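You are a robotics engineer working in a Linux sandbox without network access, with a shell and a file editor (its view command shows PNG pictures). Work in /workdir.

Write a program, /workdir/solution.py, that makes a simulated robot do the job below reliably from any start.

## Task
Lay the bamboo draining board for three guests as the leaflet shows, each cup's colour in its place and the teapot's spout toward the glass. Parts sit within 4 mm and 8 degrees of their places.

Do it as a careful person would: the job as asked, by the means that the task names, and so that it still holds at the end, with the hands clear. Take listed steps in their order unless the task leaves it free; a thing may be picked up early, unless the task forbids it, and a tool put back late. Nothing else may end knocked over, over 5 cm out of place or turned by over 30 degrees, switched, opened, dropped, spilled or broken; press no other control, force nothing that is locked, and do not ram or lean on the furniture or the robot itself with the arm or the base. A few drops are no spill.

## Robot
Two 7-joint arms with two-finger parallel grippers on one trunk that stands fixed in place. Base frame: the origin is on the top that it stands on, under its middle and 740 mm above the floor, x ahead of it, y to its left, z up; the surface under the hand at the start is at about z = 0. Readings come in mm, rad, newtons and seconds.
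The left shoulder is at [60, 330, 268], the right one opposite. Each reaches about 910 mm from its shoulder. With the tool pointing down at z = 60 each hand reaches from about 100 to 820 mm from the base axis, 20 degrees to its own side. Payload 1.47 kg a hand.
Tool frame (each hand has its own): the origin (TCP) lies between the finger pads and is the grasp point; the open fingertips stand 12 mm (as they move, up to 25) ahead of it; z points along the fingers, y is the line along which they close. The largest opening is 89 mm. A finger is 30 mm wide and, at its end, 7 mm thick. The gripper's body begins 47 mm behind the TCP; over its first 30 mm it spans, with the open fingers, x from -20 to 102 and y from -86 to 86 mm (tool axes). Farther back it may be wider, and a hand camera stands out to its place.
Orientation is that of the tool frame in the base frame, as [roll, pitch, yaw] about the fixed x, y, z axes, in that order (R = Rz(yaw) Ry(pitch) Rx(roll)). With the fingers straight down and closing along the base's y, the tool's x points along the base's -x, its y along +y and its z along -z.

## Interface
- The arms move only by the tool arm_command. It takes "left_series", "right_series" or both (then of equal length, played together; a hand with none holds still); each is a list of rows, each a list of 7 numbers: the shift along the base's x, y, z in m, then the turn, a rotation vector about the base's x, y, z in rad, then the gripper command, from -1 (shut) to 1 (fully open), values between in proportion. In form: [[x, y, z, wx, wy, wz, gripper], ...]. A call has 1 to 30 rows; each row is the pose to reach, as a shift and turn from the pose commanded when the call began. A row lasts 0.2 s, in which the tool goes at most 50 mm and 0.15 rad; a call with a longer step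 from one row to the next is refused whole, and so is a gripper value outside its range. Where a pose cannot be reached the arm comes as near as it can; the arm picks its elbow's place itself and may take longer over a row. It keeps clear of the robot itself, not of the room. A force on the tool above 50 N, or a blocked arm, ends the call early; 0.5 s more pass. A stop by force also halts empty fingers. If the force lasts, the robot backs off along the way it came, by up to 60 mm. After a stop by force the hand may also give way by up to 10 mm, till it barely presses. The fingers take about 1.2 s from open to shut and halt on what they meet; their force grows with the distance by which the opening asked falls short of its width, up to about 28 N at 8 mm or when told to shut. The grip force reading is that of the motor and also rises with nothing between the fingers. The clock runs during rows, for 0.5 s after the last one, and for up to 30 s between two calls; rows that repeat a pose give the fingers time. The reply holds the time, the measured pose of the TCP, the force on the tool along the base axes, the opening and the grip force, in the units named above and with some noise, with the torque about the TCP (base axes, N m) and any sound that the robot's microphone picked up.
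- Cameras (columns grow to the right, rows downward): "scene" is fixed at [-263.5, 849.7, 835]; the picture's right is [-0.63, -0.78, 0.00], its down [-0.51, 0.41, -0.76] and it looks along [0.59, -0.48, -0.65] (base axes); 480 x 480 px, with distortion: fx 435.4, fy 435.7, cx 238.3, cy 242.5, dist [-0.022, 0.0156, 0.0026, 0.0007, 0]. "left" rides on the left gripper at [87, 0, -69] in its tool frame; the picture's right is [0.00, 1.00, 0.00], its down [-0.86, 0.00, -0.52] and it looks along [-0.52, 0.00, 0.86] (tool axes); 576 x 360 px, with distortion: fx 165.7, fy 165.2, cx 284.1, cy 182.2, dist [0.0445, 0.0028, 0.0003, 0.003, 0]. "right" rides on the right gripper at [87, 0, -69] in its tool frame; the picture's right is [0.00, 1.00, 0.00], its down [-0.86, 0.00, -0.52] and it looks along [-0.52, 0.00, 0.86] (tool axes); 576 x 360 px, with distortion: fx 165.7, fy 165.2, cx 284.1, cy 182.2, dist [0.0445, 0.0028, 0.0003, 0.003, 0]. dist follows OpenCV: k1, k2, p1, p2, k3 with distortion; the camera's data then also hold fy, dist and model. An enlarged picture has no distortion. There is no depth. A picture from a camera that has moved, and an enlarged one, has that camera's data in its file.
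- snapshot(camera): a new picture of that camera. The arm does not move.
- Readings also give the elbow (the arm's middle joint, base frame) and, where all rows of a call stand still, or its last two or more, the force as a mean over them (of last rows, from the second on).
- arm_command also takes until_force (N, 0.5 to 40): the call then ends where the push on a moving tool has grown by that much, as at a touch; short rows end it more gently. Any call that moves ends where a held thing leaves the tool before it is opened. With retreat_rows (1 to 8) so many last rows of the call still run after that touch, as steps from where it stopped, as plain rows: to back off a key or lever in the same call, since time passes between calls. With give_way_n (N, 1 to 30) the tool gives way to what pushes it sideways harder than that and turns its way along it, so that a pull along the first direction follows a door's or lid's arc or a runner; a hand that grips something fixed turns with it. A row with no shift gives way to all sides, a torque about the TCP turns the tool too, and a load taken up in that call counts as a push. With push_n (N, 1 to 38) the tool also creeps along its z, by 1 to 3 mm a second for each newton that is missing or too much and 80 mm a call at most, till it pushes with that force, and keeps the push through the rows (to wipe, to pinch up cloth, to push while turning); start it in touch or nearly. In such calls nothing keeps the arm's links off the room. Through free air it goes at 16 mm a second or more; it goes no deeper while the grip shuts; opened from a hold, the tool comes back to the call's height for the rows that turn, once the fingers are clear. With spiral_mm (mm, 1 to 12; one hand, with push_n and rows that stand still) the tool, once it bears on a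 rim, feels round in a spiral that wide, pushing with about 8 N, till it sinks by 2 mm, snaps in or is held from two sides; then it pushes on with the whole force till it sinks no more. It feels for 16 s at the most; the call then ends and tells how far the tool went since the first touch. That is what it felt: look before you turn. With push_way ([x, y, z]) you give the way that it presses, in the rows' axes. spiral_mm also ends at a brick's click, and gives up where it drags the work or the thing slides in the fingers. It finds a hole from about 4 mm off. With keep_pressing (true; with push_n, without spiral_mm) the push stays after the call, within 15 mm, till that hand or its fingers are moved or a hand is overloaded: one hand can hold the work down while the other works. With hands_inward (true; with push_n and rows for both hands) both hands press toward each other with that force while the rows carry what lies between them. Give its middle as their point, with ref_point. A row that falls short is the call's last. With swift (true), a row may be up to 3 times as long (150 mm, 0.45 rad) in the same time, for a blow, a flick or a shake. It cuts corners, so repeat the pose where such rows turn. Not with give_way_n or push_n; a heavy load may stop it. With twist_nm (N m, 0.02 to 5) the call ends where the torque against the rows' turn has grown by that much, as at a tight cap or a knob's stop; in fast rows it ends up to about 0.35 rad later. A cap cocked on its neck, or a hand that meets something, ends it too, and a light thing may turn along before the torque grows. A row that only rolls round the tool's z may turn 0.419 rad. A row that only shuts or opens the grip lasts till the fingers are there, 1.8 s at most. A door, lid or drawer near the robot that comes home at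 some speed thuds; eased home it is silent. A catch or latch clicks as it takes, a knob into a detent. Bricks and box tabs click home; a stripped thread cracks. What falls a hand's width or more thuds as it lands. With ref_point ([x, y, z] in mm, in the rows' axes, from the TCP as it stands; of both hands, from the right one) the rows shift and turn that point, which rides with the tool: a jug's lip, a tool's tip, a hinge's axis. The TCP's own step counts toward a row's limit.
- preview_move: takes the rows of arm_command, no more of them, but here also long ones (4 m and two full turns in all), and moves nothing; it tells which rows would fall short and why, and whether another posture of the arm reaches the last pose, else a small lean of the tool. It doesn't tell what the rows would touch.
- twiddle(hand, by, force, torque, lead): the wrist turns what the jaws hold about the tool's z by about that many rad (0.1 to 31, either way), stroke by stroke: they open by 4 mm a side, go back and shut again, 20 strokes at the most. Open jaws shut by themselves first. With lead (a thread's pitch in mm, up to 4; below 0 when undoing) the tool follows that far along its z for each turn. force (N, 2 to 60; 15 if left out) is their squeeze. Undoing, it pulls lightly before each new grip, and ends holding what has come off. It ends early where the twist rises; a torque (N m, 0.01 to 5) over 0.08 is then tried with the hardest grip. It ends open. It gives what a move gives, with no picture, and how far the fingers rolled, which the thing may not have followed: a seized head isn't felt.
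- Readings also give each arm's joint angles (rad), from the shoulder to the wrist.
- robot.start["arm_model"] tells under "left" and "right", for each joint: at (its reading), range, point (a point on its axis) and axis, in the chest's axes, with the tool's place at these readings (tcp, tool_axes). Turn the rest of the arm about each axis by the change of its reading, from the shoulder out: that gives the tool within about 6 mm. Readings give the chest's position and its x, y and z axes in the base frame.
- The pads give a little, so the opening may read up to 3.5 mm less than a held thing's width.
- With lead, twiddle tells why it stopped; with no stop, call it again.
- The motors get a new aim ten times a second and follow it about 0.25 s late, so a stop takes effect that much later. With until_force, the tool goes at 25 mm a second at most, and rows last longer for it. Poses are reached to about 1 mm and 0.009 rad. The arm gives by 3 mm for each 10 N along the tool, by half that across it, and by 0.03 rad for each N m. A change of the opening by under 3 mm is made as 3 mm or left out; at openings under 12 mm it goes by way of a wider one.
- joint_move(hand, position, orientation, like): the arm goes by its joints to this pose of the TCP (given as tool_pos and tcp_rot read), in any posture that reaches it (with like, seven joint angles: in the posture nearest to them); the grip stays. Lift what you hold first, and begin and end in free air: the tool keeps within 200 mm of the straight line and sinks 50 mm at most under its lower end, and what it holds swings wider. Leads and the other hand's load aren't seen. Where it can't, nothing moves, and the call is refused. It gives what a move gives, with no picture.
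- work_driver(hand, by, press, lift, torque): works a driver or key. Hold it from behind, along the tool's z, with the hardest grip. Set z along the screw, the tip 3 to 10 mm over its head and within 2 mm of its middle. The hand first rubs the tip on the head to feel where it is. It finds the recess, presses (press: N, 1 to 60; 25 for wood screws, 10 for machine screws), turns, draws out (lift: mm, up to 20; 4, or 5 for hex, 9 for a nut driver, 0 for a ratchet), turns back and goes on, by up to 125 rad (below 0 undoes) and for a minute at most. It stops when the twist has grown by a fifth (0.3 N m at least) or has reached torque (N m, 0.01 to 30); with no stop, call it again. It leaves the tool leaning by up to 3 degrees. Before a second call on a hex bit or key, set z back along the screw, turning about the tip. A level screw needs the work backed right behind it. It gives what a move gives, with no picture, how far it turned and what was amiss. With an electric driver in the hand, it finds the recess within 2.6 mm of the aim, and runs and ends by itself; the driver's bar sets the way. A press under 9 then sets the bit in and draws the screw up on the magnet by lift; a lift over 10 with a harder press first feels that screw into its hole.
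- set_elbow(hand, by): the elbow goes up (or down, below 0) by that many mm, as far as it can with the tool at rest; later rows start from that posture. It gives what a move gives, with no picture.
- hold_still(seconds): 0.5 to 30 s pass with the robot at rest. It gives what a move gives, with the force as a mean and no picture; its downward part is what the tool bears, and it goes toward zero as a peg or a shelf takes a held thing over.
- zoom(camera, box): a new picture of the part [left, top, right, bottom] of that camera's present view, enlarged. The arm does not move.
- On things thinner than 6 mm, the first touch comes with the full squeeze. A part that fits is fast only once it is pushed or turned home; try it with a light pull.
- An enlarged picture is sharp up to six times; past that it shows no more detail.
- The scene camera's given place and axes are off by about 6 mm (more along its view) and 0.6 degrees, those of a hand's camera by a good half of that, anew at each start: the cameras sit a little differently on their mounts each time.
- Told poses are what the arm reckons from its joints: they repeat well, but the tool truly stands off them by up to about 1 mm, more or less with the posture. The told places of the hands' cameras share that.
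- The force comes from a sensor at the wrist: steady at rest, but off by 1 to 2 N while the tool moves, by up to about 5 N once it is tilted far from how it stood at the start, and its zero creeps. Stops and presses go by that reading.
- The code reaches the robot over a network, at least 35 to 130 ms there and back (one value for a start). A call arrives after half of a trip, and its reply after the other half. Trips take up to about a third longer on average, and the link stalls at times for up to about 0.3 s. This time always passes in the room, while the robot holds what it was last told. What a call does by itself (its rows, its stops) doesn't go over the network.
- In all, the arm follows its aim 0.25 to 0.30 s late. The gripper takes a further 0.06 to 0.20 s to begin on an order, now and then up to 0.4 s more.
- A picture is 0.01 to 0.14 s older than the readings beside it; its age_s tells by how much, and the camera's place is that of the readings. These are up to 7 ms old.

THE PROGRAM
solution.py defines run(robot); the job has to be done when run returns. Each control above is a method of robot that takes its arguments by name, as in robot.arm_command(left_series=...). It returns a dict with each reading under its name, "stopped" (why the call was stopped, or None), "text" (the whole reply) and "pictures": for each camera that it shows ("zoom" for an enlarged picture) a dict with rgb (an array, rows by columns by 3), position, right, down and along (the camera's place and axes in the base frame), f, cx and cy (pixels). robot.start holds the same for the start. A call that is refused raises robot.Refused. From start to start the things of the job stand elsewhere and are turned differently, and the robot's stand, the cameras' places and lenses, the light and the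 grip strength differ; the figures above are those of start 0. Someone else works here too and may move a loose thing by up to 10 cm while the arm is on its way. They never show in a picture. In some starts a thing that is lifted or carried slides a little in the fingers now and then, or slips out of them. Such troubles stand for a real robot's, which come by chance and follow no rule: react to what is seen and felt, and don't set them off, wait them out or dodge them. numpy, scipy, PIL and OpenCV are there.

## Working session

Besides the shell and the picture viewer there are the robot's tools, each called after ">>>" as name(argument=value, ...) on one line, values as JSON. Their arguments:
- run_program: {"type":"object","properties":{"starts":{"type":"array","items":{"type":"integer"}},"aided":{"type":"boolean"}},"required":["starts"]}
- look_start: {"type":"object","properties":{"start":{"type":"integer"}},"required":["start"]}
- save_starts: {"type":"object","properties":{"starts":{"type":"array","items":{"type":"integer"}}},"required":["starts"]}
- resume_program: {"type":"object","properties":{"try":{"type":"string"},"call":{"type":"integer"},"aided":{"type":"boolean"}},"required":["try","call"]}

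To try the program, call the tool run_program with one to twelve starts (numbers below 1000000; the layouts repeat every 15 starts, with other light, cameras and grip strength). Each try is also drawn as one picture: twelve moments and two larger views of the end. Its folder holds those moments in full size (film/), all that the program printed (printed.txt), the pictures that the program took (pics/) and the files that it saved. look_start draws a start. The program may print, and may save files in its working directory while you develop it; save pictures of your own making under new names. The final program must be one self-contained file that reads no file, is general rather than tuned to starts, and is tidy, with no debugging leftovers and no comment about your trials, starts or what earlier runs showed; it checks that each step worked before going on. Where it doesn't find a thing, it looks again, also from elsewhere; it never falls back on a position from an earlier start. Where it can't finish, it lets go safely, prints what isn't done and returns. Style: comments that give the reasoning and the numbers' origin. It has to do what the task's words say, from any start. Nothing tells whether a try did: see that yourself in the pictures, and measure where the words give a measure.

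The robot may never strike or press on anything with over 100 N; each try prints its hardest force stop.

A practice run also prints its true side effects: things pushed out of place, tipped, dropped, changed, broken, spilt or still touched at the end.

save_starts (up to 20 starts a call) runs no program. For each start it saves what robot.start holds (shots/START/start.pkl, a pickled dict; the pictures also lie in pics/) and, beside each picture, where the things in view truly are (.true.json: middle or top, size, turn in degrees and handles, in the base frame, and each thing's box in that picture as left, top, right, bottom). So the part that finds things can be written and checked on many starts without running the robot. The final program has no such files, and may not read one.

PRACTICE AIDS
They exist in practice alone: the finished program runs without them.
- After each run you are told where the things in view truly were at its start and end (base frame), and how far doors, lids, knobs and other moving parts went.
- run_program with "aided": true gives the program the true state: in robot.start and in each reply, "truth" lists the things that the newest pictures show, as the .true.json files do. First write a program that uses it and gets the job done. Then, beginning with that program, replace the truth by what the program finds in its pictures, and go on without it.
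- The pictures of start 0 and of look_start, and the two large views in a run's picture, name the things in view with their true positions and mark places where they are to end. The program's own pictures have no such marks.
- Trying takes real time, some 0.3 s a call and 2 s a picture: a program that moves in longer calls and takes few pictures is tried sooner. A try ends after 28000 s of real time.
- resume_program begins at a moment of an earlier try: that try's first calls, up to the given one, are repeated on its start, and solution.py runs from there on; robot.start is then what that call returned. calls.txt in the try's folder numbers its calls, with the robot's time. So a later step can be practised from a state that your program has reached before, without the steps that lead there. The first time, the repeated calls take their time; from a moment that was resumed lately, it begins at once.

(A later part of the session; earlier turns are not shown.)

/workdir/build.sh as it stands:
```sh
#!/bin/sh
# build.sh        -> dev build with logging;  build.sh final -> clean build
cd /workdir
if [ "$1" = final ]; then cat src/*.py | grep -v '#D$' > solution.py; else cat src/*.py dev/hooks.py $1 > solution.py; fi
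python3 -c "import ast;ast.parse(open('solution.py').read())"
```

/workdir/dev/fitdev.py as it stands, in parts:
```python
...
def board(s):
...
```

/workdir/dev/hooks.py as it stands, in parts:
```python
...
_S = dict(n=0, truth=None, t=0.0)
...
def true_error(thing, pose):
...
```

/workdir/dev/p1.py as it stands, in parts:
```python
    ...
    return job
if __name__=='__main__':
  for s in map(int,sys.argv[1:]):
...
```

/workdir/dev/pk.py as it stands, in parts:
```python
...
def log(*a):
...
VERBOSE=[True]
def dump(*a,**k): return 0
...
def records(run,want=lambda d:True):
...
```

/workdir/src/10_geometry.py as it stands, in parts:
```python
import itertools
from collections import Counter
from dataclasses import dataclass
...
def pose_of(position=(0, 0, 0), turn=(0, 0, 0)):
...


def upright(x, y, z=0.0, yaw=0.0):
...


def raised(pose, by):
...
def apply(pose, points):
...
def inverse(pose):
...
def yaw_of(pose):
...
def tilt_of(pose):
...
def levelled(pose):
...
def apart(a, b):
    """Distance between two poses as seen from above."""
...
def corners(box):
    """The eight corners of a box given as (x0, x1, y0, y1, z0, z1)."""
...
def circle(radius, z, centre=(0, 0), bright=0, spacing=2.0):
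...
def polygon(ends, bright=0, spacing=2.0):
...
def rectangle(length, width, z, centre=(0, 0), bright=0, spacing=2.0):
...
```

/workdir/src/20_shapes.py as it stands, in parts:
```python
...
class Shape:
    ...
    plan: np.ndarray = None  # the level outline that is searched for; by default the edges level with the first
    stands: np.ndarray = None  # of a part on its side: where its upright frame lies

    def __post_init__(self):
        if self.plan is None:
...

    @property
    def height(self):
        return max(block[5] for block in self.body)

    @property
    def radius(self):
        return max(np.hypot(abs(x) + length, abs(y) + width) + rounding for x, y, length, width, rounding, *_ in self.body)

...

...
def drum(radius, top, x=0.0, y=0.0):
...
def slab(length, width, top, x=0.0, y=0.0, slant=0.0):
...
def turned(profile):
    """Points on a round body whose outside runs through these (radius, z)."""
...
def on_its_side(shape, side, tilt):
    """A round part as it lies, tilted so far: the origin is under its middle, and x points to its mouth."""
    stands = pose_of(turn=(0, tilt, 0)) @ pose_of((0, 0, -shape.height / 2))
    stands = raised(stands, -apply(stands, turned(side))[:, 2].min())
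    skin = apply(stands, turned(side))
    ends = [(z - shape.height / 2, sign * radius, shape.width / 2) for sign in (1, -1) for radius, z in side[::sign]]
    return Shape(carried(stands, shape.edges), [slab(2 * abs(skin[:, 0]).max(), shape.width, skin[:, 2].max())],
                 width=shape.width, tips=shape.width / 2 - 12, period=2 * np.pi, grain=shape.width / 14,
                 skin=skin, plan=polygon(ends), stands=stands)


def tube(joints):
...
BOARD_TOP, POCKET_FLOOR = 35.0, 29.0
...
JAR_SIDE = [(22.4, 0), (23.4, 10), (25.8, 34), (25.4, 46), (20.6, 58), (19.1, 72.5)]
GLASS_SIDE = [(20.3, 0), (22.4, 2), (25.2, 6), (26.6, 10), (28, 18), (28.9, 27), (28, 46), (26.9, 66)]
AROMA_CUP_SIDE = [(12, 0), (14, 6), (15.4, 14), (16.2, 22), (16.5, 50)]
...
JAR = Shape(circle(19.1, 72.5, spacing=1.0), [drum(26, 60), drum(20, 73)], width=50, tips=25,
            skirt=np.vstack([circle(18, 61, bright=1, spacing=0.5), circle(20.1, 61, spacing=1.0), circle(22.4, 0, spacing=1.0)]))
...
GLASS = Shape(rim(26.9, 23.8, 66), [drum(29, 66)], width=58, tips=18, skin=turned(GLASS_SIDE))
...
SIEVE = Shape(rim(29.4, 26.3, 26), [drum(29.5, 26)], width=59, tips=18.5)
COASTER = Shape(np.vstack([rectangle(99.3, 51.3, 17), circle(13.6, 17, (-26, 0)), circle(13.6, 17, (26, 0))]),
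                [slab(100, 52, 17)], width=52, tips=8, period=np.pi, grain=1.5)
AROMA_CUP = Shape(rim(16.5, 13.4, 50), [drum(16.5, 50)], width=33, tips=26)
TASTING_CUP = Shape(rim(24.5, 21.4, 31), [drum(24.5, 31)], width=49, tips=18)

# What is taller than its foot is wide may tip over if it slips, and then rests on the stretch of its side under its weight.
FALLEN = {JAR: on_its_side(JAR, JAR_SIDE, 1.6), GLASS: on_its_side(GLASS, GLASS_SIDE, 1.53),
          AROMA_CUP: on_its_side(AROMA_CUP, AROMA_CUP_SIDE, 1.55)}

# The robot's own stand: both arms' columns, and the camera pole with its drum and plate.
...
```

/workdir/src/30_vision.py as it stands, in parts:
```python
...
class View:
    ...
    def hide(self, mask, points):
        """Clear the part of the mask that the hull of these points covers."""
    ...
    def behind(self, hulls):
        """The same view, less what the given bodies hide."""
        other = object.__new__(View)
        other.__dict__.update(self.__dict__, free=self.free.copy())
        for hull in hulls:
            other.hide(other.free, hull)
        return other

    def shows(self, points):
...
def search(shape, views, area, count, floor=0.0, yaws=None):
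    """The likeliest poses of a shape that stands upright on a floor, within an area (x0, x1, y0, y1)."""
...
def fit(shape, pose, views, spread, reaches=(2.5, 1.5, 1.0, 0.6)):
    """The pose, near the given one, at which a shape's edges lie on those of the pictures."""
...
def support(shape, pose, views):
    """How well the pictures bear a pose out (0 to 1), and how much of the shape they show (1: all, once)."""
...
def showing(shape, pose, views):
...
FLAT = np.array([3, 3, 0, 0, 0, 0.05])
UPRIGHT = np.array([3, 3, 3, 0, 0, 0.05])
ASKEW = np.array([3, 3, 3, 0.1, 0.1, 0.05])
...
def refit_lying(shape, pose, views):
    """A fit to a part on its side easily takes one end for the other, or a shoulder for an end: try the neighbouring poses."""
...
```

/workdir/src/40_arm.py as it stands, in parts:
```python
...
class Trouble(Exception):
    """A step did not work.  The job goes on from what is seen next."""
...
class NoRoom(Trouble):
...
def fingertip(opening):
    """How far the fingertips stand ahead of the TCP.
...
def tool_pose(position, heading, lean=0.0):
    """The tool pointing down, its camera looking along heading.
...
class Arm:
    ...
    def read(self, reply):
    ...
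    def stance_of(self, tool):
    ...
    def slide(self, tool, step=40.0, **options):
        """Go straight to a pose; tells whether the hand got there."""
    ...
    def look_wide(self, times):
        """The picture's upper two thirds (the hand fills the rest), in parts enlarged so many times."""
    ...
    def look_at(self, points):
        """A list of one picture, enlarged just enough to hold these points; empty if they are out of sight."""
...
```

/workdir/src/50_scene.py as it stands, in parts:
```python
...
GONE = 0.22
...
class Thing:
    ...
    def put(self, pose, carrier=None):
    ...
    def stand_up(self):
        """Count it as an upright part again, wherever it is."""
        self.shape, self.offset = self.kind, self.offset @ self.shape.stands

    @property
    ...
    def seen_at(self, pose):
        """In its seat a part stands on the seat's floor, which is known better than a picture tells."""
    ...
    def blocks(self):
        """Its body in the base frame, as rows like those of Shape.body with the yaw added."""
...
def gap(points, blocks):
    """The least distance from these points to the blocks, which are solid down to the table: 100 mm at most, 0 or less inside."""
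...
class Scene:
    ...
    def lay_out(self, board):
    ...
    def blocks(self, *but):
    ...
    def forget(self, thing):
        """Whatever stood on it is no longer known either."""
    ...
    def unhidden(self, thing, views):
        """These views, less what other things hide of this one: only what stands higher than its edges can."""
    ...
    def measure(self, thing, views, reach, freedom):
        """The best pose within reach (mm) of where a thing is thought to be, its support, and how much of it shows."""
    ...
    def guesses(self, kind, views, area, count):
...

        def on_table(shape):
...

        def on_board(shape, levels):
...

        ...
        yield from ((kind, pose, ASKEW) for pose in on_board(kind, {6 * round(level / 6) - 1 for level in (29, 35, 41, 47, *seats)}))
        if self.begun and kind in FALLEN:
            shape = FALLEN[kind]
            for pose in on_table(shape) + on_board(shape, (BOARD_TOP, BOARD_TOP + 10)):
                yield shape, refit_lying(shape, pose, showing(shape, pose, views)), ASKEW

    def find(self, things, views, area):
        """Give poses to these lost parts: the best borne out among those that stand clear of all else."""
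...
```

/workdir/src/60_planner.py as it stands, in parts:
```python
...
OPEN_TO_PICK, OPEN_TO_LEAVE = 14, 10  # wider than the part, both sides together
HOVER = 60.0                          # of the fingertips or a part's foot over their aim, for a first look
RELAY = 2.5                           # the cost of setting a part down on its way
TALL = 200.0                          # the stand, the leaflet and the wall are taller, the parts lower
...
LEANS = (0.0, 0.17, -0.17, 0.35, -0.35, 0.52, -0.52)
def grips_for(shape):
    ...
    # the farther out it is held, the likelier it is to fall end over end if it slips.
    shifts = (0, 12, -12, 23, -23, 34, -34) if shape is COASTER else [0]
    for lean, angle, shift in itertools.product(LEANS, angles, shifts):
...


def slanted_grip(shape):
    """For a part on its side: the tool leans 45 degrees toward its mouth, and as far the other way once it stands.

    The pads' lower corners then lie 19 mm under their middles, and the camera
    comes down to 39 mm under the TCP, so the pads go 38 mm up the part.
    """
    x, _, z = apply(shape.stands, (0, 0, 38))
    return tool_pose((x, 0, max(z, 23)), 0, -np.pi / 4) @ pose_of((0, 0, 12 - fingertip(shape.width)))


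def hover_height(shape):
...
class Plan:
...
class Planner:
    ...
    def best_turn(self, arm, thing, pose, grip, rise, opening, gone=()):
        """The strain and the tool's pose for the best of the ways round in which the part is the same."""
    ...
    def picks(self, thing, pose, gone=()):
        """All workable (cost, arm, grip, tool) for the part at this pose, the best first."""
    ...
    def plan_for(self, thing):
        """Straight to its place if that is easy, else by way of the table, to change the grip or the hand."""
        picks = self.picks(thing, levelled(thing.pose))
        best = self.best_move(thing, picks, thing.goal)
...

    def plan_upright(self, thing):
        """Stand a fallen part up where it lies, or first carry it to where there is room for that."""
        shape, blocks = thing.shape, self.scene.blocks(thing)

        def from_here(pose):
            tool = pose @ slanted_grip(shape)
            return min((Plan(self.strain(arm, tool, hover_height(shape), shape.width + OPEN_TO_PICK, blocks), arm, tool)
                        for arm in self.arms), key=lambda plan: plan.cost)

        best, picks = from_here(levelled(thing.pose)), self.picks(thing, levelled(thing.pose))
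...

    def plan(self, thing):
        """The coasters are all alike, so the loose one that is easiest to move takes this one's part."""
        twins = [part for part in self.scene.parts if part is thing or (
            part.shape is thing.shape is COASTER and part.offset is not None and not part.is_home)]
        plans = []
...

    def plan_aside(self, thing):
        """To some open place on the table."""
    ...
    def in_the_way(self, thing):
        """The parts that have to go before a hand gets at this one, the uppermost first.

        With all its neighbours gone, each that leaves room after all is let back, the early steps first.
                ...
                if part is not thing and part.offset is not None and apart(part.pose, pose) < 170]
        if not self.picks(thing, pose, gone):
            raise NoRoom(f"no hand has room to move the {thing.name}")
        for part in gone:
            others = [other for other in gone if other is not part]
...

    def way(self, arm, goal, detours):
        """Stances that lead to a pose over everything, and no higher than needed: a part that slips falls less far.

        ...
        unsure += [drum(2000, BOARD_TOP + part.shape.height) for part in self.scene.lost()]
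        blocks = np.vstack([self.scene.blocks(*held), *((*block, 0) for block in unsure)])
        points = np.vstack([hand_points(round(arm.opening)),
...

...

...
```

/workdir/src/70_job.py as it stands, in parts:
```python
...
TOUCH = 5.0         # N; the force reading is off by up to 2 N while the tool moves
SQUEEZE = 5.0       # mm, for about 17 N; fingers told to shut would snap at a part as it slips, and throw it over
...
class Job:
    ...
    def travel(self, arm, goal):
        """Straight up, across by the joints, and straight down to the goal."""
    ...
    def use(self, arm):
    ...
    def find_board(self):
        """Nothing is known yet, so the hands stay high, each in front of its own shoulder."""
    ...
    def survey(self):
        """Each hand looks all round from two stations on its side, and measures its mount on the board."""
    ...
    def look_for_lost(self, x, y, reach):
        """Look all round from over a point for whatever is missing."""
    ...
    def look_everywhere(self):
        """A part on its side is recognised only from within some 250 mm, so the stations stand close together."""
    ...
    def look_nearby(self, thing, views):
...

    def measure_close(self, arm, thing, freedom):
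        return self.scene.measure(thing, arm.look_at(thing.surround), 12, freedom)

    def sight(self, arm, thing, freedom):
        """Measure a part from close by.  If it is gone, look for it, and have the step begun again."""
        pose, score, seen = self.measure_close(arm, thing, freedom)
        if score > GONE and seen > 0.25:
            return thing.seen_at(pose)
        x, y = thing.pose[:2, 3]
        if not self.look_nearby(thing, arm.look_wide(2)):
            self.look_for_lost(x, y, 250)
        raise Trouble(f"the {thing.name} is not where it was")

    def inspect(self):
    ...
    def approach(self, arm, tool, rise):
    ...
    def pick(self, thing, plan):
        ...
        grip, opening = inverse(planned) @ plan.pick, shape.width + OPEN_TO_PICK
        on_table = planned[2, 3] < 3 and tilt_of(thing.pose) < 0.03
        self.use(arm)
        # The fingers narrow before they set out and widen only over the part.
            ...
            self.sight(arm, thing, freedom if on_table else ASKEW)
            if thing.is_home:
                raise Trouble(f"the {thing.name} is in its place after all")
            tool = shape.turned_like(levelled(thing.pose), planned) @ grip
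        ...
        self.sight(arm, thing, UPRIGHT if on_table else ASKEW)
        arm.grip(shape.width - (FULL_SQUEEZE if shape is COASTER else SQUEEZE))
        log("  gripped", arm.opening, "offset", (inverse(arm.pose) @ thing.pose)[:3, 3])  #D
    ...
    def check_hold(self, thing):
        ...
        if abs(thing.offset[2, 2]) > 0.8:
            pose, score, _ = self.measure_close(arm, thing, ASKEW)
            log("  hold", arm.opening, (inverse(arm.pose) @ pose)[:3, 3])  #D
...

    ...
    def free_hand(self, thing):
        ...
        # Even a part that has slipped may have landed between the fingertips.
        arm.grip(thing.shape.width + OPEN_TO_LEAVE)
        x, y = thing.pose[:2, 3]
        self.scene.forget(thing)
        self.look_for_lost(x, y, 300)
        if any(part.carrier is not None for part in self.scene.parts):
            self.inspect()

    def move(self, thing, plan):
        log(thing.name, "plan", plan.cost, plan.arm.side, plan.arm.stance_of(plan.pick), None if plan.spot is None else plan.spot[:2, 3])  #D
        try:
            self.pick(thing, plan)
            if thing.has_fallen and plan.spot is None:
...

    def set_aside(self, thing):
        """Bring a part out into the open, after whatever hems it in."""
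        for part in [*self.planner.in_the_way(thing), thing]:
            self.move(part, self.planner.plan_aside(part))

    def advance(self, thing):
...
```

```bash
cd /workdir && cp -r src /tmp/src_before_flip && mkdir -p bak && cp -r src bak/src_025 && python3 - <<'EOF'
import sys; sys.path.insert(0,'dev'); from ed import sub
sub('20_shapes.py', [
('''    stands: np.ndarray = None  # of a part on its side: where its upright frame lies
''','''    # Of a part that has fallen over: what it is after a quarter turn of its x upward, and that shape's pose in
    # this one; and for that turn, where the pads go (x, z) and how the tool leans.
    righted: "Shape" = None
    stands: np.ndarray = None
    slant: tuple = None
'''),
('''    """A round part as it lies, tilted so far: the origin is under its middle, and x points to its mouth."""
    stands = pose_of(turn=(0, tilt, 0)) @ pose_of((0, 0, -shape.height / 2))
    stands = raised(stands, -apply(stands, turned(side))[:, 2].min())
    skin = apply(stands, turned(side))
''','''    """A round part as it lies, tilted so far: the origin is under its middle, and x points to its mouth.

    In the slanted grip the pads' lower corners lie 19 mm under their middles, and once the part
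    stands the camera comes down to 39 mm under the TCP, so the pads go 38 mm up the part.
    """
    stands = pose_of(turn=(0, tilt, 0)) @ pose_of((0, 0, -shape.height / 2))
    stands = raised(stands, -apply(stands, turned(side))[:, 2].min())
    skin = apply(stands, turned(side))
    x, _, z = apply(stands, (0, 0, 38))
'''),
('''skin=skin, plan=polygon(ends), stands=stands)''','''skin=skin, plan=polygon(ends), righted=shape, stands=stands, slant=(x, max(z, 23), -np.pi / 4))'''),
('''COASTER = Shape(np.vstack([rectangle(99.3, 51.3, 17), circle(13.6, 17, (-26, 0)), circle(13.6, 17, (26, 0))]),
                [slab(100, 52, 17)], width=52, tips=8, period=np.pi, grain=1.5)
''','''HOLLOWS = Shape(np.vstack([circle(13.6, 17, (-26, 0)), circle(13.6, 17, (26, 0))]), [])
COASTER = Shape(np.vstack([rectangle(99.3, 51.3, 17), HOLLOWS.edges]), [slab(100, 52, 17)],
                width=52, tips=8, period=np.pi, grain=1.5)
'''),
('''# What is taller than its foot is wide may tip over if it slips, and then rests on the stretch of its side under its weight.
FALLEN = {JAR: on_its_side(JAR, JAR_SIDE, 1.6), GLASS: on_its_side(GLASS, GLASS_SIDE, 1.53),
          AROMA_CUP: on_its_side(AROMA_CUP, AROMA_CUP_SIDE, 1.55)}
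''','''# A coaster that slips may land on its face.  It is turned back in two quarter turns, held 20 mm from
# one end, and stands on the other in between; the camera is on the lower side only while it stands.
ON_END = Shape(rectangle(16.3, 51.3, 100), [slab(17, 52, 100)], width=52, tips=60, period=2 * np.pi, grain=1.5,
               skin=corners((-8.5, 8.5, -26, 26, 0, 100)),
               righted=COASTER, stands=pose_of((-8.5, 0, 50), (0, np.pi / 2, 0)), slant=(13.5, 80, np.pi / 4))
UPTURNED = Shape(rectangle(99.3, 51.3, 17), COASTER.body, width=52, tips=8, period=np.pi, grain=1.5,
                 righted=ON_END, stands=pose_of((-50, 0, 8.5), (0, np.pi / 2, 0)), slant=(30, 22, -np.pi / 4))

# What is taller than its foot is wide may tip over, and then rests on the stretch of its side under its weight.
FALLEN = {JAR: [on_its_side(JAR, JAR_SIDE, 1.6)], GLASS: [on_its_side(GLASS, GLASS_SIDE, 1.53)],
          AROMA_CUP: [on_its_side(AROMA_CUP, AROMA_CUP_SIDE, 1.55)], COASTER: [UPTURNED, ON_END]}
'''),
])
sub('50_scene.py', [
('''        """Count it as an upright part again, wherever it is."""
        self.shape, self.offset = self.kind, self.offset @ self.shape.stands
''','''        """Count a held part as righted, with the end upward from which the hand has come."""
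        shape = self.shape
        offsets = [self.offset @ upright(0, 0, 0, turn) @ shape.stands for turn in np.arange(0, 6.28, shape.period)]
        self.shape, self.offset = shape.righted, min(offsets, key=lambda offset: offset[2, 2])
'''),
('''        if self.begun and kind in FALLEN:
            shape = FALLEN[kind]
            for pose in on_table(shape) + on_board(shape, (BOARD_TOP, BOARD_TOP + 10)):
                yield shape, refit_lying(shape, pose, showing(shape, pose, views)), ASKEW
''','''        for shape in FALLEN.get(kind, []) if self.begun else []:
            for pose in on_table(shape) + on_board(shape, (BOARD_TOP, BOARD_TOP + 10)):
                yield shape, pose if kind is COASTER else refit_lying(shape, pose, showing(shape, pose, views)), ASKEW
'''),
])
sub('60_planner.py', [
('''    shifts = (0, 12, -12, 23, -23, 34, -34) if shape is COASTER else [0]''','''    shifts = (0, 12, -12, 23, -23, 34, -34) if shape in (COASTER, UPTURNED) else [0]'''),
('''    """For a part on its side: the tool leans 45 degrees toward its mouth, and as far the other way once it stands.

    The pads' lower corners then lie 19 mm under their middles, and the camera
    comes down to 39 mm under the TCP, so the pads go 38 mm up the part.
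    """
    x, _, z = apply(shape.stands, (0, 0, 38))
    return tool_pose((x, 0, max(z, 23)), 0, -np.pi / 4) @ pose_of((0, 0, 12 - fingertip(shape.width)))
''','''    """For a fallen part: the tool leans 45 degrees toward its x, and as far the other way once that points up."""
    x, z, lean = shape.slant
    return tool_pose((x, 0, z), np.pi * (lean > 0), lean) @ pose_of((0, 0, 12 - fingertip(shape.width)))
'''),
('''        shape, blocks = thing.shape, self.scene.blocks(thing)

        def from_here(pose):
            tool = pose @ slanted_grip(shape)
            return min((Plan(self.strain(arm, tool, hover_height(shape), shape.width + OPEN_TO_PICK, blocks), arm, tool)
                        for arm in self.arms), key=lambda plan: plan.cost)
''','''        shape = thing.shape
        grip, rise, opening = slanted_grip(shape), hover_height(shape), shape.width + OPEN_TO_PICK

        def from_here(pose):
            return min((Plan(strain, arm, tool) for arm in self.arms
                        for strain, tool in [self.best_turn(arm, thing, pose, grip, rise, opening)]),
                       key=lambda plan: plan.cost)
'''),
('''        blocks = np.vstack([self.scene.blocks(*held), *((*block, 0) for block in unsure)])''',
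 '''        blocks = np.vstack([self.scene.blocks(*held), *((*block, 0) for block in (drum(2000, 0), *unsure))])'''),
('''            part.shape is thing.shape is COASTER and part.offset is not None and not part.is_home)]''',
 '''            part.kind is thing.kind is COASTER and part.offset is not None and not part.is_home)]'''),
])
sub('70_job.py', [
('''FULL_SQUEEZE if shape is COASTER else SQUEEZE''','''FULL_SQUEEZE if thing.kind is COASTER else SQUEEZE'''),
('''        on_table = planned[2, 3] < 3 and tilt_of(thing.pose) < 0.03
''','''        on_table, was_home = planned[2, 3] < 3 and tilt_of(thing.pose) < 0.03, thing.is_home
'''),
('''            if thing.is_home:
                raise Trouble(f"the {thing.name} is in its place after all")''','''            if thing.is_home and not was_home:
                raise Trouble(f"the {thing.name} is in its place after all")'''),
])
EOF
cat > dev/s7.py <<'EOF'
# support of the hollows on close views of coasters
import sys; sys.path.insert(0,'/workdir/dev')
from pk import *
import os
out=[]
for f in sorted(glob.glob('/workdir/runs/02[1-5]_*/dump.pkl')):
    run=f.split('/')[-2]
    for d in records(run+'/../'+run,lambda d:d['kind']=='measure' and 'coaster' in d['name'] and not d['held'] and len(d['views'])==1):
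        pose,score,seen=d['result']
        if seen<0.25 or not d['truth']: continue
        T=[t for t in d['truth'] if 'coaster' in t['name']]
        if not T: continue
        t=min(T,key=lambda t:np.linalg.norm(apply(pose,(0,0,8.5))-t['centre']))
        if np.linalg.norm(apply(pose,(0,0,8.5))-t['centre'])>5: continue
        h=support(HOLLOWS,pose,d['views']); r=support(UPTURNED,pose,d['views'])
        out.append((run,d['n'],t.get('tilt') or 0,round(score,2),round(h[0],2),round(h[1],2),round(r[0],2),round(np.linalg.norm(d['views'][0].eye-pose[:3,3]))))
pickle.dump(out,open('/tmp/holl.pkl','wb'))
up=[o for o in out if o[2]<90]; print(len(up)); print(*sorted([o for o in up if o[5]>0.3],key=lambda o:o[4])[:14],sep='\n'); print(*[o for o in out if o[2]>90],sep='\n')
EOF
time python3 dev/s7.py
```

```text
757
('023_start160', 145, 0, np.float64(0.63), np.float64(0.38), 0.57, np.float64(0.74), 163)
('021_start129', 196, 0, np.float64(0.73), np.float64(0.39), 0.35, np.float64(0.82), 191)
('023_start158', 156, 0, np.float64(0.64), np.float64(0.41), 0.5, np.float64(0.72), 154)
('023_start159', 99, 0, np.float64(0.64), np.float64(0.41), 1.0, np.float64(0.76), 160)
('022_start161', 170, 0, np.float64(0.64), np.float64(0.42), 1.0, np.float64(0.75), 155)
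('023_start160', 19, 0, np.float64(0.73), np.float64(0.43), 0.74, np.float64(0.89), 233)
('021_start120', 199, 0, np.float64(0.55), np.float64(0.44), 0.36, np.float64(0.57), 220)
('022_start156', 240, 0, np.float64(0.75), np.float64(0.44), 0.32, np.float64(0.83), 205)
('022_start156', 166, 0, np.float64(0.74), np.float64(0.45), 0.32, np.float64(0.8), 178)
('023_start160', 101, 0, np.float64(0.71), np.float64(0.47), 1.0, np.float64(0.83), 154)
('021_start128', 159, 0, np.float64(0.66), np.float64(0.49), 0.5, np.float64(0.73), 153)
('022_start151', 212, 0, np.float64(0.64), np.float64(0.49), 0.39, np.float64(0.67), 215)
('023_start159', 124, 0, np.float64(0.59), np.float64(0.49), 1.0, np.float64(0.64), 143)
('025_start180', 146, 0, np.float64(0.58), np.float64(0.49), 1.0, np.float64(0.65), 256)
('025_start181', 132, 180, np.float64(0.43), np.float64(-0.01), 1.0, np.float64(0.67), 192)
('025_start181', 133, 180, np.float64(0.48), np.float64(0.0), 1.0, np.float64(0.73), 157)
('025_start181', 134, 180, np.float64(0.47), np.float64(-0.0), 1.0, np.float64(0.73), 145)
('025_start181', 146, 180, np.float64(0.55), np.float64(-0.0), 1.0, np.float64(0.86), 158)
real	0m31.509s
user	0m24.457s
sys	0m6.506s
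```

```bash
cd /workdir && python3 - <<'EOF'
import sys; sys.path.insert(0,'dev'); from ed import sub
sub('10_geometry.py', [('''import itertools
from collections''','''import copy
import itertools
from collections''')])
sub('20_shapes.py', [
('''FALLEN = {JAR: [on_its_side(JAR, JAR_SIDE, 1.6)], GLASS: [on_its_side(GLASS, GLASS_SIDE, 1.53)],
          AROMA_CUP: [on_its_side(AROMA_CUP, AROMA_CUP_SIDE, 1.55)], COASTER: [UPTURNED, ON_END]}
''','''LYING = {JAR: on_its_side(JAR, JAR_SIDE, 1.6), GLASS: on_its_side(GLASS, GLASS_SIDE, 1.53),
         AROMA_CUP: on_its_side(AROMA_CUP, AROMA_CUP_SIDE, 1.55)}
''')])
sub('30_vision.py', [
('''        other = object.__new__(View)
        other.__dict__.update(self.__dict__, free=self.free.copy())
        for hull in hulls:
            other.hide(other.free, hull)
        return other
''','''        other = copy.copy(self)
        other.free = self.free.copy()
        for hull in hulls:
            other.hide(other.free, hull)
        return other

    def within(self, frame):
        """The same view, for points that are given in another frame."""
        other = copy.copy(self)
        other.camera = inverse(frame) @ self.camera
        return other
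''')])
sub('50_scene.py', [
('''        for shape in FALLEN.get(kind, []) if self.begun else []:
            for pose in on_table(shape) + on_board(shape, (BOARD_TOP, BOARD_TOP + 10)):
                yield shape, pose if kind is COASTER else refit_lying(shape, pose, showing(shape, pose, views)), ASKEW
''','''        if self.begun and kind in LYING:
            shape = LYING[kind]
            for pose in on_table(shape) + on_board(shape, (BOARD_TOP, BOARD_TOP + 10)):
                yield shape, refit_lying(shape, pose, showing(shape, pose, views)), ASKEW
        if self.begun and kind is COASTER:
            yield from ((shape, pose, FLAT) for shape in (UPTURNED, ON_END) for pose in on_table(shape))
            yield from ((UPTURNED, pose, ASKEW) for pose in on_board(UPTURNED, (29, 35, 41, 47)))
            yield from ((shape, pose, ASKEW) for pose in self.leaning(views) for shape in (COASTER, UPTURNED))

    def leaning(self, views):
        """Guesses for a coaster that has one end on the table and the other on an edge of the board.

        Its length makes that 20 degrees at the least, and steps of 7 degrees move its ends by 6 mm.
        """
        for side, (length, distance) in enumerate(((180, 110), (110, 180)) * 2):
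            for slope in np.radians(range(20, 63, 7)):
                frame = (self.board.pose @ upright(0, 0, 0, side * np.pi / 2)
                         @ pose_of((0, -distance, BOARD_TOP), (slope, 0, 0)))
                for pose in search(UPTURNED, [view.within(frame) for view in views], (-length, length, -60, 0), 1):
                    yield frame @ pose
'''),
('''    @property
    def goal(self):''','''    @property
    def footing(self):
        """The pose that a grip goes by: a round part can be taken with upright pads however it leans, a coaster can't."""
        return self.pose if self.kind is COASTER else levelled(self.pose)

    @property
    def goal(self):'''),
])
import re
for f in ('60_planner.py','70_job.py'):
    s=open('src/'+f).read(); print(f,s.count('levelled(thing.pose)')); open('src/'+f,'w').write(s.replace('levelled(thing.pose)','thing.footing'))
sub('70_job.py', [
('''    def measure_close(self, arm, thing, freedom):
        return self.scene.measure(thing, arm.look_at(thing.surround), 12, freedom)

''','''    def check_face(self, thing, views):
        """Only its hollows tell which way up a coaster lies: they give 0.4 or more, and its plain underside nothing."""
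        views = self.scene.unhidden(thing, views)
        score, seen = support(HOLLOWS, fit(COASTER, thing.pose, views, UPRIGHT), views)
        log("   face", score, seen)  #D
        shape = COASTER if score > GONE else UPTURNED
        if seen > 0.5 and shape is not thing.shape:
            thing.state = shape, None, thing.pose
            raise Trouble(f"the {thing.name} lies the other way up")

'''),
('''        pose, score, seen = self.measure_close(arm, thing, freedom)
        if score > GONE and seen > 0.25:
            return thing.seen_at(pose)
        x, y = thing.pose[:2, 3]
        if not self.look_nearby(thing, arm.look_wide(2)):
            self.look_for_lost(x, y, 250)
        raise Trouble(f"the {thing.name} is not where it was")
''','''        views = arm.look_at(thing.surround)
        pose, score, seen = self.scene.measure(thing, views, 12, freedom)
        if score < GONE or seen < 0.25:
            x, y = thing.pose[:2, 3]
            if not self.look_nearby(thing, arm.look_wide(2)):
                self.look_for_lost(x, y, 250)
            raise Trouble(f"the {thing.name} is not where it was")
        thing.seen_at(pose)
        if thing.shape in (COASTER, UPTURNED):
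            self.check_face(thing, views)
'''),
('''            pose, score, _ = self.measure_close(arm, thing, ASKEW)''','''            pose, score, _ = self.scene.measure(thing, arm.look_at(thing.surround), 12, ASKEW)'''),
])
EOF
grep -n "FALLEN" src/*.py dev/*.py | head; cat > dev/f1.py <<'EOF'
# replay find dumps: f1.py run n,n
import sys; sys.path.insert(0,'/workdir/dev')
from pk import *
import time
def replay(d,verbose=True):
    sc=Scene(); sc.lay_out(d['known']['board']); sc.begun=True
    if 'leaflet' in d['known']: sc.leaflet.put(d['known']['leaflet'])
    for p in sc.parts:
        if p.name in d['known'] and p.name not in d['names']: p.put(d['known'][p.name]); p.seen_at(p.pose)
    things=[p for p in sc.parts if p.name in d['names']]
    t0=time.time(); VERBOSE[0]=False; sc.find(things,d['views'],d['area']); return things,time.time()-t0
NAME={id(COASTER):'up',id(UPTURNED):'down',id(ON_END):'end'}
if __name__=='__main__':
  for a in sys.argv[1:]:
    run,ns=a.split(':'); ns=[int(n) for n in ns.split(',')]
    for d in records(run,lambda d:d['n'] in ns and d['kind']=='find'):
        things,dt=replay(d)
        for p in things:
            print(run,d['n'],f'{dt:.0f}s',p.name,None if p.pose is None else (NAME.get(id(p.shape)),apply(p.pose,(0,0,8.5)).round(1),'tilt',round(np.degrees(tilt_of(p.pose))),'yaw',round(np.degrees(yaw_of(p.pose))),'sup',np.round(support(p.shape,p.pose,d['views']),2)))
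        print('   truth',[(t['centre'],t.get('tilt'),t['yaw']) for t in d['truth'] if 'coaster' in t['name']])
EOF
grep -E " find" runs/025_start181/log.txt | cut -c1-100 | head -4;  grep -E " find" runs/024_start168/log.txt | cut -c1-100 | head -8; python3 dev/f1.py 023_start152:116,143,153,154,155,156
```

```text
60_planner.py 5
70_job.py 2
dev/h12.py:7:        sc=scene_of(d); part=[p for p in sc.parts if p.name in d['names']][0]; sh=FALLEN[part.kind]
dev/h13.py:17:        sc=scene_of(d); part=[p for p in sc.parts if p.name in d['names']][0]; sh=FALLEN[part.kind]
  96.8    find 1 [('leaf jar', [481.0, -101.0, -0.0]), ('pot rest', [629.0, 406.0, 0.0]), ('glass', 
 562.6    find 121 [("blue cups' coaster", [62.0, 111.0, -0.0])]
 757.8    find 155 [('green aroma cup', [334.0, -1.0, 35.0])]
 953.7    find 187 [('green aroma cup', [333.0, 1.0, 35.0]), ('white aroma cup', [112.0, -122.0, 0.0
 103.5    find 1 [('leaf jar', [381.0, -85.0, -0.0]), ('pot rest', [114.0, 444.0, -0.0]), ('glass', 
 416.8    find 82 [('lid', [424.0, 249.0, 36.0])]
 575.4    find 127 [("white cups' coaster", None)]
 619.6    find 136 [("white cups' coaster", None)]
 644.2    find 137 [("white cups' coaster", None)]
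 677.2    find 138 [("white cups' coaster", None)]
 709.7    find 139 [("white cups' coaster", None)]
 738.5    find 140 [("white cups' coaster", [244.0, 320.0, 46.0])]
023_start152 116 16s white cups' coaster ('up', array([100.1, -92.9,   8.5]), 'tilt', 0, 'yaw', 148, 'sup', array([0.91, 6.08]))
   truth [([100.0, -92.0, 9.0], 0, -32.0), ([478.0, -110.0, 9.0], 0, 102.0), ([254.0, -127.0, 38.0], 0, -90.0)]
023_start152 143 14s blue cups' coaster ('down', array([ 446.7, -171.1,   25.7]), 'tilt', 55, 'yaw', 90, 'sup', array([0.78, 6.11]))
   truth [([255.0, -241.0, 38.0], 0, -90.0), ([447.0, -171.0, 26.0], 126, 90.0), ([254.0, -127.0, 38.0], 0, -90.0)]
023_start152 153 20s blue cups' coaster ('down', array([ 446.8, -170.9,   26.4]), 'tilt', 55, 'yaw', 90, 'sup', array([0.77, 6.07]))
   truth [([255.0, -241.0, 38.0], 0, -90.0), ([447.0, -171.0, 26.0], 126, 90.0), ([254.0, -127.0, 38.0], 0, -90.0)]
023_start152 154 20s blue cups' coaster ('up', array([ 445.9, -170.4,   25.9]), 'tilt', 54, 'yaw', -90, 'sup', array([0.58, 5.68]))
   truth [([255.0, -241.0, 38.0], 0, -90.0), ([447.0, -171.0, 26.0], 126, 90.0), ([254.0, -127.0, 38.0], 0, -90.0)]
023_start152 155 22s blue cups' coaster ('down', array([ 446.7, -171.4,   25.8]), 'tilt', 55, 'yaw', -90, 'sup', array([0.71, 5.47]))
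   truth [([255.0, -241.0, 38.0], 0, -90.0), ([447.0, -171.0, 26.0], 126, 90.0), ([254.0, -127.0, 38.0], 0, -90.0)]
023_start152 156 13s blue cups' coaster ('down', array([261.5, -92.2,  55.8]), 'tilt', 2, 'yaw', 91, 'sup', array([0.28, 2.53]))
   truth [([255.0, -241.0, 38.0], 0, -90.0), ([447.0, -171.0, 26.0], 126, 90.0), ([254.0, -127.0, 38.0], 0, -90.0)]
```

```bash
cd /workdir && python3 - <<'EOF'
import sys; sys.path.insert(0,'dev'); from ed import sub
sub('60_planner.py', [
('''        if not self.picks(thing, pose, gone):
            raise NoRoom(f"no hand has room to move the {thing.name}")
''','''        if not self.picks(thing, pose, gone):
            return None
'''),
('''        """The parts that have to go before a hand gets at this one, the uppermost first.
''','''        """The parts that have to go before a hand gets at this one, the uppermost first; None if that would not help.
'''),
('''    def way(self, arm, goal, detours):''','''    def plan_drag(self, thing):
        """The arm, its shut fingers' pose on the part's top, and the shift from there toward the most open table."""
        points, blocks = thing.points, self.scene.blocks(thing)
        top = points[points[:, 2] > points[:, 2].max() - 3].mean(axis=0)
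        headings = np.arange(0, 6.28, np.pi / 12)
        shift = max((upright(DRAG * np.cos(heading), DRAG * np.sin(heading)) for heading in headings),
                    key=lambda shift: gap(apply(shift, points) * (1, 1, 0), blocks))
        # The fingers follow the part down, to the table if it gets away from under them.
        end = raised(shift, 10 - top[2])
        strain, arm, tool = min(((6 * abs(lean) + sum(self.strain(arm, pose, HOVER, 0, blocks) for pose in (tool, end @ tool)), arm, tool)
                                 for arm, heading, lean in itertools.product(self.arms, headings, LEANS)
                                 for tool in [tool_pose(top, heading, lean) @ pose_of((0, 0, -fingertip(0)))]),
                                key=lambda option: option[0])
        if strain == np.inf:
            raise NoRoom(f"no hand has room to move the {thing.name}")
        return arm, tool, shift

    def way(self, arm, goal, detours):'''),
('''RELAY = 2.5 ''','''DRAG = 70.0                           # over half of a coaster's length, the most that it can reach over the board
RELAY = 2.5 '''),
])
sub('70_job.py', [
('''    def set_aside(self, thing):
        """Bring a part out into the open, after whatever hems it in."""
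        for part in [*self.planner.in_the_way(thing), thing]:
            self.move(part, self.planner.plan_aside(part))
''','''    def drag(self, thing):
        """Pull a part clear with the fingertips on its top: rubber holds on it better than it does on wood."""
        arm, tool, shift = self.planner.plan_drag(thing)
        log(thing.name, "drag", arm.side, arm.stance_of(tool), shift[:2, 3], "tilt", np.degrees(tilt_of(thing.pose)))  #D
        self.use(arm)
        arm.grip(0)
        self.approach(arm, tool, HOVER)
        self.sight(arm, thing, ASKEW)
        arm.slide(raised(tool, -5), 5, until_force=TOUCH - 1)
        log("  touched", (arm.pose - tool)[:3, 3], bool(arm.stopped))  #D
        arm.slide(shift @ arm.aim, 3, push_n=TOUCH - 1, push_way=[0, 0, -1])
        log("  dragged", (arm.pose - tool)[:3, 3], arm.stopped)  #D
        arm.slide(raised(arm.pose, HOVER))
        self.look_again_for(thing)

    def set_aside(self, thing):
        """Bring a part out into the open, after whatever hems it in."""
        others = self.planner.in_the_way(thing)
        if others is None:
            return self.drag(thing)
        for part in (*others, thing):
            self.move(part, self.planner.plan_aside(part))
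'''),
('''        arm.grip(thing.shape.width + OPEN_TO_LEAVE)
        x, y = thing.pose[:2, 3]
        self.scene.forget(thing)
        self.look_for_lost(x, y, 300)
        if any(part.carrier is not None for part in self.scene.parts):
            self.inspect()
''','''        arm.grip(thing.shape.width + OPEN_TO_LEAVE)
        self.look_again_for(thing)

    def look_again_for(self, thing):
        """Find a part that has got away, and see what it has done to the laid ones."""
        x, y = thing.pose[:2, 3]
        self.scene.forget(thing)
        self.look_for_lost(x, y, 300)
        if any(part.carrier is not None for part in self.scene.parts):
            self.inspect()
'''),
])
EOF
grep -n "def slide" -A3 src/40_arm.py; cat > dev/x12.py <<'EOF'

# dev only: turn one coaster over, drop the others on the board's edge, then lay the coasters only
_rng = np.random.default_rng(int(_tm.time() * 1000) % 2**31)
def _true(thing, pose):
    T = [t for t in _S['truth'] if 'coaster' in t['name']]
    return min(T, key=lambda t: np.hypot(*(np.array(t['centre'][:2]) - pose[:2, 3]))) if T else None
def _flip(job, thing):
    face = Job.check_face; Job.check_face = lambda *a: None
    thing.shape = UPTURNED
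    for _ in range(6):
        if not thing.has_fallen or thing.offset is None: break
        try: job.move(thing, job.planner.plan_upright(thing))
        except Trouble as t: log('TROUBLE flip', t)
    Job.check_face = face
    job.look_again_for(thing)
    log('FLIPPED', thing.has_fallen, None if thing.pose is None else _true(thing, thing.pose))
def _edge(job, thing):
    try:
        plan = job.planner.plan_aside(thing); arm = plan.arm
        job.pick(thing, plan)
        for _ in range(200):
            side = _rng.choice(4, p=[.6, .15, .1, .15]); length, dist = ((180, 110), (110, 180))[side % 2]
            yaw = _rng.normal(0, 0.7)
            goal = job.scene.board.pose @ upright(0, 0, 0, side * np.pi / 2) @ upright(_rng.uniform(-length + 30, length - 30), -dist - _rng.uniform(3, 30), _rng.uniform(60, 110), yaw)
            strain, tool = job.planner.best_turn(arm, thing, goal, inverse(thing.offset), 20, 64)
            if strain < 3: break
        job.travel(arm, tool); log('DROP', thing.name, 'side', side, 'yaw', np.degrees(yaw), (inverse(job.scene.board.pose) @ thing.pose)[:3, 3])
        arm.grip(80); arm.slide(raised(arm.aim, 30)); pose = thing.pose
        job.look_again_for(thing); t = _true(thing, pose)
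        log('LANDED', apply(inverse(job.scene.board.pose), t['centre']), 'tilt', t.get('tilt'), 'found', None if thing.pose is None else (thing.has_fallen, true_error(thing, thing.pose)))
    except Trouble as t:
        log('TROUBLE edge', t)
        if isinstance(thing.carrier, Arm): job.free_hand(thing)
def _lay(job, parts):
    for _ in range(12):
        waiting = [p for p in parts if not p.is_home]
        if not waiting: return
        try: job.advance(waiting[0])
        except Trouble as t: log('TROUBLE', t)
def _work(self):
    self.find_board(); self.survey(); self.look_everywhere()
    C = [p for p in self.scene.parts if p.kind is COASTER]
    _flip(self, C[0]); _edge(self, C[1]); _edge(self, C[2]); _lay(self, C)
    print('coasters', [p.is_home for p in C])
Job.work = _work
EOF
./build.sh dev/x12.py
```

```text
180:    def slide(self, tool, step=40.0, **options):
181-        """Go straight to a pose; tells whether the hand got there."""
182-        return self.go(tool, self.robot.arm_command, **self.rows(tool, step), **options)
183-
```

```bash
cd /workdir && python3 - <<'EOF'
import sys; sys.path.insert(0,'dev'); from ed import sub
sub('70_job.py', [
('''        self.approach(arm, tool, HOVER)
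        self.sight(arm, thing, ASKEW)
''','''        self.approach(arm, tool, HOVER)
        planned = thing.pose
        self.sight(arm, thing, ASKEW)
        if apart(planned, thing.pose) > 5:
            raise Trouble(f"the {thing.name} has moved")
''')])
EOF
./build.sh dev/x12.py
```

```text
(no output)
```

>>> run_program(starts=[186,188,191,194], aided=true)

```text
start 186: the program ran to its end; ended at 449 s after 443 calls; force stops 0; side effects: none; picture: runs/026_start186/film.png
truly, at the start (base frame, mm): bamboo draining board middle [288.0, 43.0, 18.0], turned -90.0 degrees; oblong coaster middle [265.0, 322.0, 9.0], turned 49.0 degrees; green aroma cup middle [493.0, -251.0, 25.0], turned -164.0 degrees; green tasting cup middle [455.0, -128.0, 16.0], turned 113.0 degrees; oblong coaster middle [473.0, 221.0, 9.0], turned 67.0 degrees; white aroma cup middle [682.0, -194.0, 25.0], turned 83.0 degrees; white tasting cup middle [294.0, -195.0, 16.0], turned -144.0 degrees; oblong coaster middle [365.0, 434.0, 9.0], turned -82.0 degrees; blue aroma cup middle [231.0, -319.0, 25.0], turned -164.0 degrees; blue tasting cup middle [465.0, -387.0, 16.0], turned -102.0 degrees; small clay teapot middle [662.0, 440.0, 25.0], turned -129.0 degrees; small clay lid middle [547.0, 338.0, 15.0], turned 111.0 degrees; glass sharing cup middle [207.0, -434.0, 33.0], turned 1.0 degrees; black leaf jar middle [484.0, 6.0, 37.0], turned 84.0 degrees; leaflet middle [644.0, 60.0, 133.0], turned -90.0 degrees
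truly, at the end (base frame, mm): 
coasters [False, False, False]
Not done: leaf jar, pot rest, glass, teapot, sieve, lid, green cups' coaster, white cups' coaster, blue cups' coaster, green aroma cup, white aroma cup, blue aroma cup, green tasting cup, white tasting cup, blue tasting cup

start 188: the program ran to its end; ended at 761 s after 711 calls; force stops 0; side effects: none; picture: runs/026_start188/film.png
truly, at the start (base frame, mm): bamboo draining board middle [320.0, 60.0, 18.0], turned -90.0 degrees; oblong coaster middle [146.0, 506.0, 9.0], turned -79.0 degrees; green aroma cup middle [239.0, -278.0, 25.0], turned 160.0 degrees; green tasting cup middle [489.0, -30.0, 16.0], turned -81.0 degrees; oblong coaster middle [288.0, 331.0, 9.0], turned -73.0 degrees; white aroma cup middle [235.0, -183.0, 25.0], turned -69.0 degrees; white tasting cup middle [226.0, -346.0, 16.0], turned 86.0 degrees; oblong coaster middle [381.0, 324.0, 9.0], turned -97.0 degrees; blue aroma cup middle [90.0, 65.0, 25.0], turned -74.0 degrees; blue tasting cup middle [430.0, -239.0, 16.0], turned -124.0 degrees; stone pot rest middle [116.0, 168.0, 9.0], turned -147.0 degrees; small clay teapot middle [507.0, 514.0, 25.0], turned -119.0 degrees; small clay lid middle [478.0, 331.0, 15.0], turned 121.0 degrees; glass sharing cup middle [529.0, -399.0, 33.0], turned -26.0 degrees; steel leaf sieve middle [371.0, -345.0, 13.0], turned -150.0 degrees; black leaf jar middle [475.0, -121.0, 37.0], turned -102.0 degrees
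truly, at the end (base frame, mm): bamboo draining board middle [320.0, 60.0, 18.0], turned -90.0 degrees; oblong coaster middle [255.0, 60.0, 38.0], turned 90.0 degrees; green aroma cup middle [239.0, -278.0, 25.0], turned 160.0 degrees; green tasting cup middle [489.0, -30.0, 16.0], turned -81.0 degrees; oblong coaster middle [254.0, -53.0, 38.0], turned -90.0 degrees; white aroma cup middle [235.0, -183.0, 25.0], turned -69.0 degrees; white tasting cup middle [226.0, -346.0, 16.0], turned 86.0 degrees; oblong coaster middle [255.0, 173.0, 38.0], turned 90.0 degrees; blue aroma cup middle [90.0, 65.0, 25.0], turned -74.0 degrees; blue tasting cup middle [430.0, -239.0, 16.0], turned -124.0 degrees; stone pot rest middle [116.0, 168.0, 9.0], turned -147.0 degrees; small clay teapot middle [507.0, 514.0, 25.0], turned -119.0 degrees; small clay lid middle [478.0, 331.0, 15.0], turned 121.0 degrees; glass sharing cup middle [529.0, -399.0, 33.0], turned -26.0 degrees; steel leaf sieve middle [371.0, -345.0, 13.0], turned -150.0 degrees; black leaf jar middle [475.0, -121.0, 37.0], turned -102.0 degrees
coasters [np.True_, np.True_, np.True_]
Not done: leaf jar, pot rest, glass, teapot, sieve, lid, green aroma cup, white aroma cup, blue aroma cup, green tasting cup, white tasting cup, blue tasting cup

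start 191: the program ran to its end; ended at 720 s after 703 calls; force stops 0; side effects: none; picture: runs/026_start191/film.png
truly, at the start (base frame, mm): bamboo draining board middle [306.0, 141.0, 18.0], turned -93.0 degrees; oblong coaster middle [211.0, 410.0, 9.0], turned -98.0 degrees; green tasting cup middle [494.0, 74.0, 16.0], turned 106.0 degrees; oblong coaster middle [347.0, 420.0, 9.0], turned 91.0 degrees; white aroma cup middle [142.0, -171.0, 25.0], turned -18.0 degrees; white tasting cup middle [542.0, -286.0, 16.0], turned 33.0 degrees; oblong coaster middle [512.0, 538.0, 9.0], turned 110.0 degrees; blue aroma cup middle [298.0, -145.0, 25.0], turned 179.0 degrees; blue tasting cup middle [621.0, -174.0, 16.0], turned 9.0 degrees; stone pot rest middle [384.0, 524.0, 9.0], turned 14.0 degrees; small clay teapot middle [420.0, 693.0, 25.0], turned 146.0 degrees; small clay lid middle [465.0, 358.0, 15.0], turned -90.0 degrees; glass sharing cup middle [394.0, -183.0, 33.0], turned 58.0 degrees; steel leaf sieve middle [375.0, -316.0, 13.0], turned -139.0 degrees; black leaf jar middle [510.0, -104.0, 37.0], turned 81.0 degrees; leaflet middle [644.0, 160.0, 133.0], turned -90.0 degrees
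truly, at the end (base frame, mm): bamboo draining board middle [306.0, 141.0, 18.0], turned -93.0 degrees; oblong coaster middle [240.0, 145.0, 38.0], turned -93.0 degrees; green aroma cup middle [117.0, 17.0, 25.0], turned -176.0 degrees; green tasting cup middle [494.0, 74.0, 16.0], turned 106.0 degrees; oblong coaster middle [247.0, 258.0, 38.0], turned -93.0 degrees; white aroma cup middle [142.0, -171.0, 25.0], turned -18.0 degrees; white tasting cup middle [542.0, -286.0, 16.0], turned 33.0 degrees; oblong coaster middle [233.0, 32.0, 38.0], turned 87.0 degrees; blue aroma cup middle [298.0, -145.0, 25.0], turned 179.0 degrees; blue tasting cup middle [621.0, -174.0, 16.0], turned 9.0 degrees; stone pot rest middle [384.0, 524.0, 9.0], turned 14.0 degrees; small clay teapot middle [420.0, 693.0, 25.0], turned 146.0 degrees; small clay lid middle [465.0, 358.0, 15.0], turned -90.0 degrees; glass sharing cup middle [394.0, -183.0, 33.0], turned 58.0 degrees; steel leaf sieve middle [375.0, -316.0, 13.0], turned -139.0 degrees; black leaf jar middle [510.0, -104.0, 37.0], turned 81.0 degrees
coasters [np.True_, np.True_, np.True_]
Not done: leaf jar, pot rest, glass, teapot, sieve, lid, green aroma cup, white aroma cup, blue aroma cup, green tasting cup, white tasting cup, blue tasting cup

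start 194: the program ran to its end; ended at 767 s after 767 calls; force stops 0; side effects: none; picture: runs/026_start194/film.png
truly, at the start (base frame, mm): bamboo draining board middle [320.0, 160.0, 18.0], turned -90.0 degrees; green aroma cup middle [401.0, -217.0, 25.0], turned -175.0 degrees; green tasting cup middle [576.0, -292.0, 16.0], turned 120.0 degrees; white aroma cup middle [489.0, 72.0, 25.0], turned -9.0 degrees; white tasting cup middle [520.0, -112.0, 16.0], turned 90.0 degrees; oblong coaster middle [412.0, 599.0, 9.0], turned 75.0 degrees; blue aroma cup middle [361.0, -88.0, 25.0], turned -83.0 degrees; blue tasting cup middle [487.0, -322.0, 16.0], turned -78.0 degrees; stone pot rest middle [403.0, 412.0, 9.0], turned 48.0 degrees; small clay teapot middle [276.0, 639.0, 25.0], turned -95.0 degrees; small clay lid middle [517.0, 453.0, 15.0], turned 3.0 degrees; glass sharing cup middle [176.0, -285.0, 33.0], turned 103.0 degrees; black leaf jar middle [439.0, -101.0, 37.0], turned -108.0 degrees; leaflet middle [644.0, 160.0, 133.0], turned -90.0 degrees
truly, at the end (base frame, mm): bamboo draining board middle [320.0, 160.0, 18.0], turned -90.0 degrees; oblong coaster middle [253.0, 47.0, 38.0], turned -90.0 degrees; green aroma cup middle [401.0, -217.0, 25.0], turned -175.0 degrees; green tasting cup middle [576.0, -292.0, 16.0], turned 120.0 degrees; oblong coaster middle [253.0, 161.0, 38.0], turned 90.0 degrees; white aroma cup middle [489.0, 72.0, 25.0], turned -9.0 degrees; white tasting cup middle [520.0, -112.0, 16.0], turned 90.0 degrees; oblong coaster middle [254.0, 274.0, 38.0], turned 90.0 degrees; blue aroma cup middle [361.0, -88.0, 25.0], turned -83.0 degrees; blue tasting cup middle [487.0, -322.0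, 16.0], turned -78.0 degrees; stone pot rest middle [403.0, 412.0, 9.0], turned 48.0 degrees; small clay teapot middle [276.0, 639.0, 25.0], turned -95.0 degrees; small clay lid middle [517.0, 453.0, 15.0], turned 3.0 degrees; glass sharing cup middle [176.0, -285.0, 33.0], turned 103.0 degrees; steel leaf sieve middle [120.0, -30.0, 13.0], turned 97.0 degrees; black leaf jar middle [439.0, -101.0, 37.0], turned -108.0 degrees
coasters [np.True_, np.True_, np.True_]
Not done: leaf jar, pot rest, glass, teapot, sieve, lid, green aroma cup, white aroma cup, blue aroma cup, green tasting cup, white tasting cup, blue tasting cup
```

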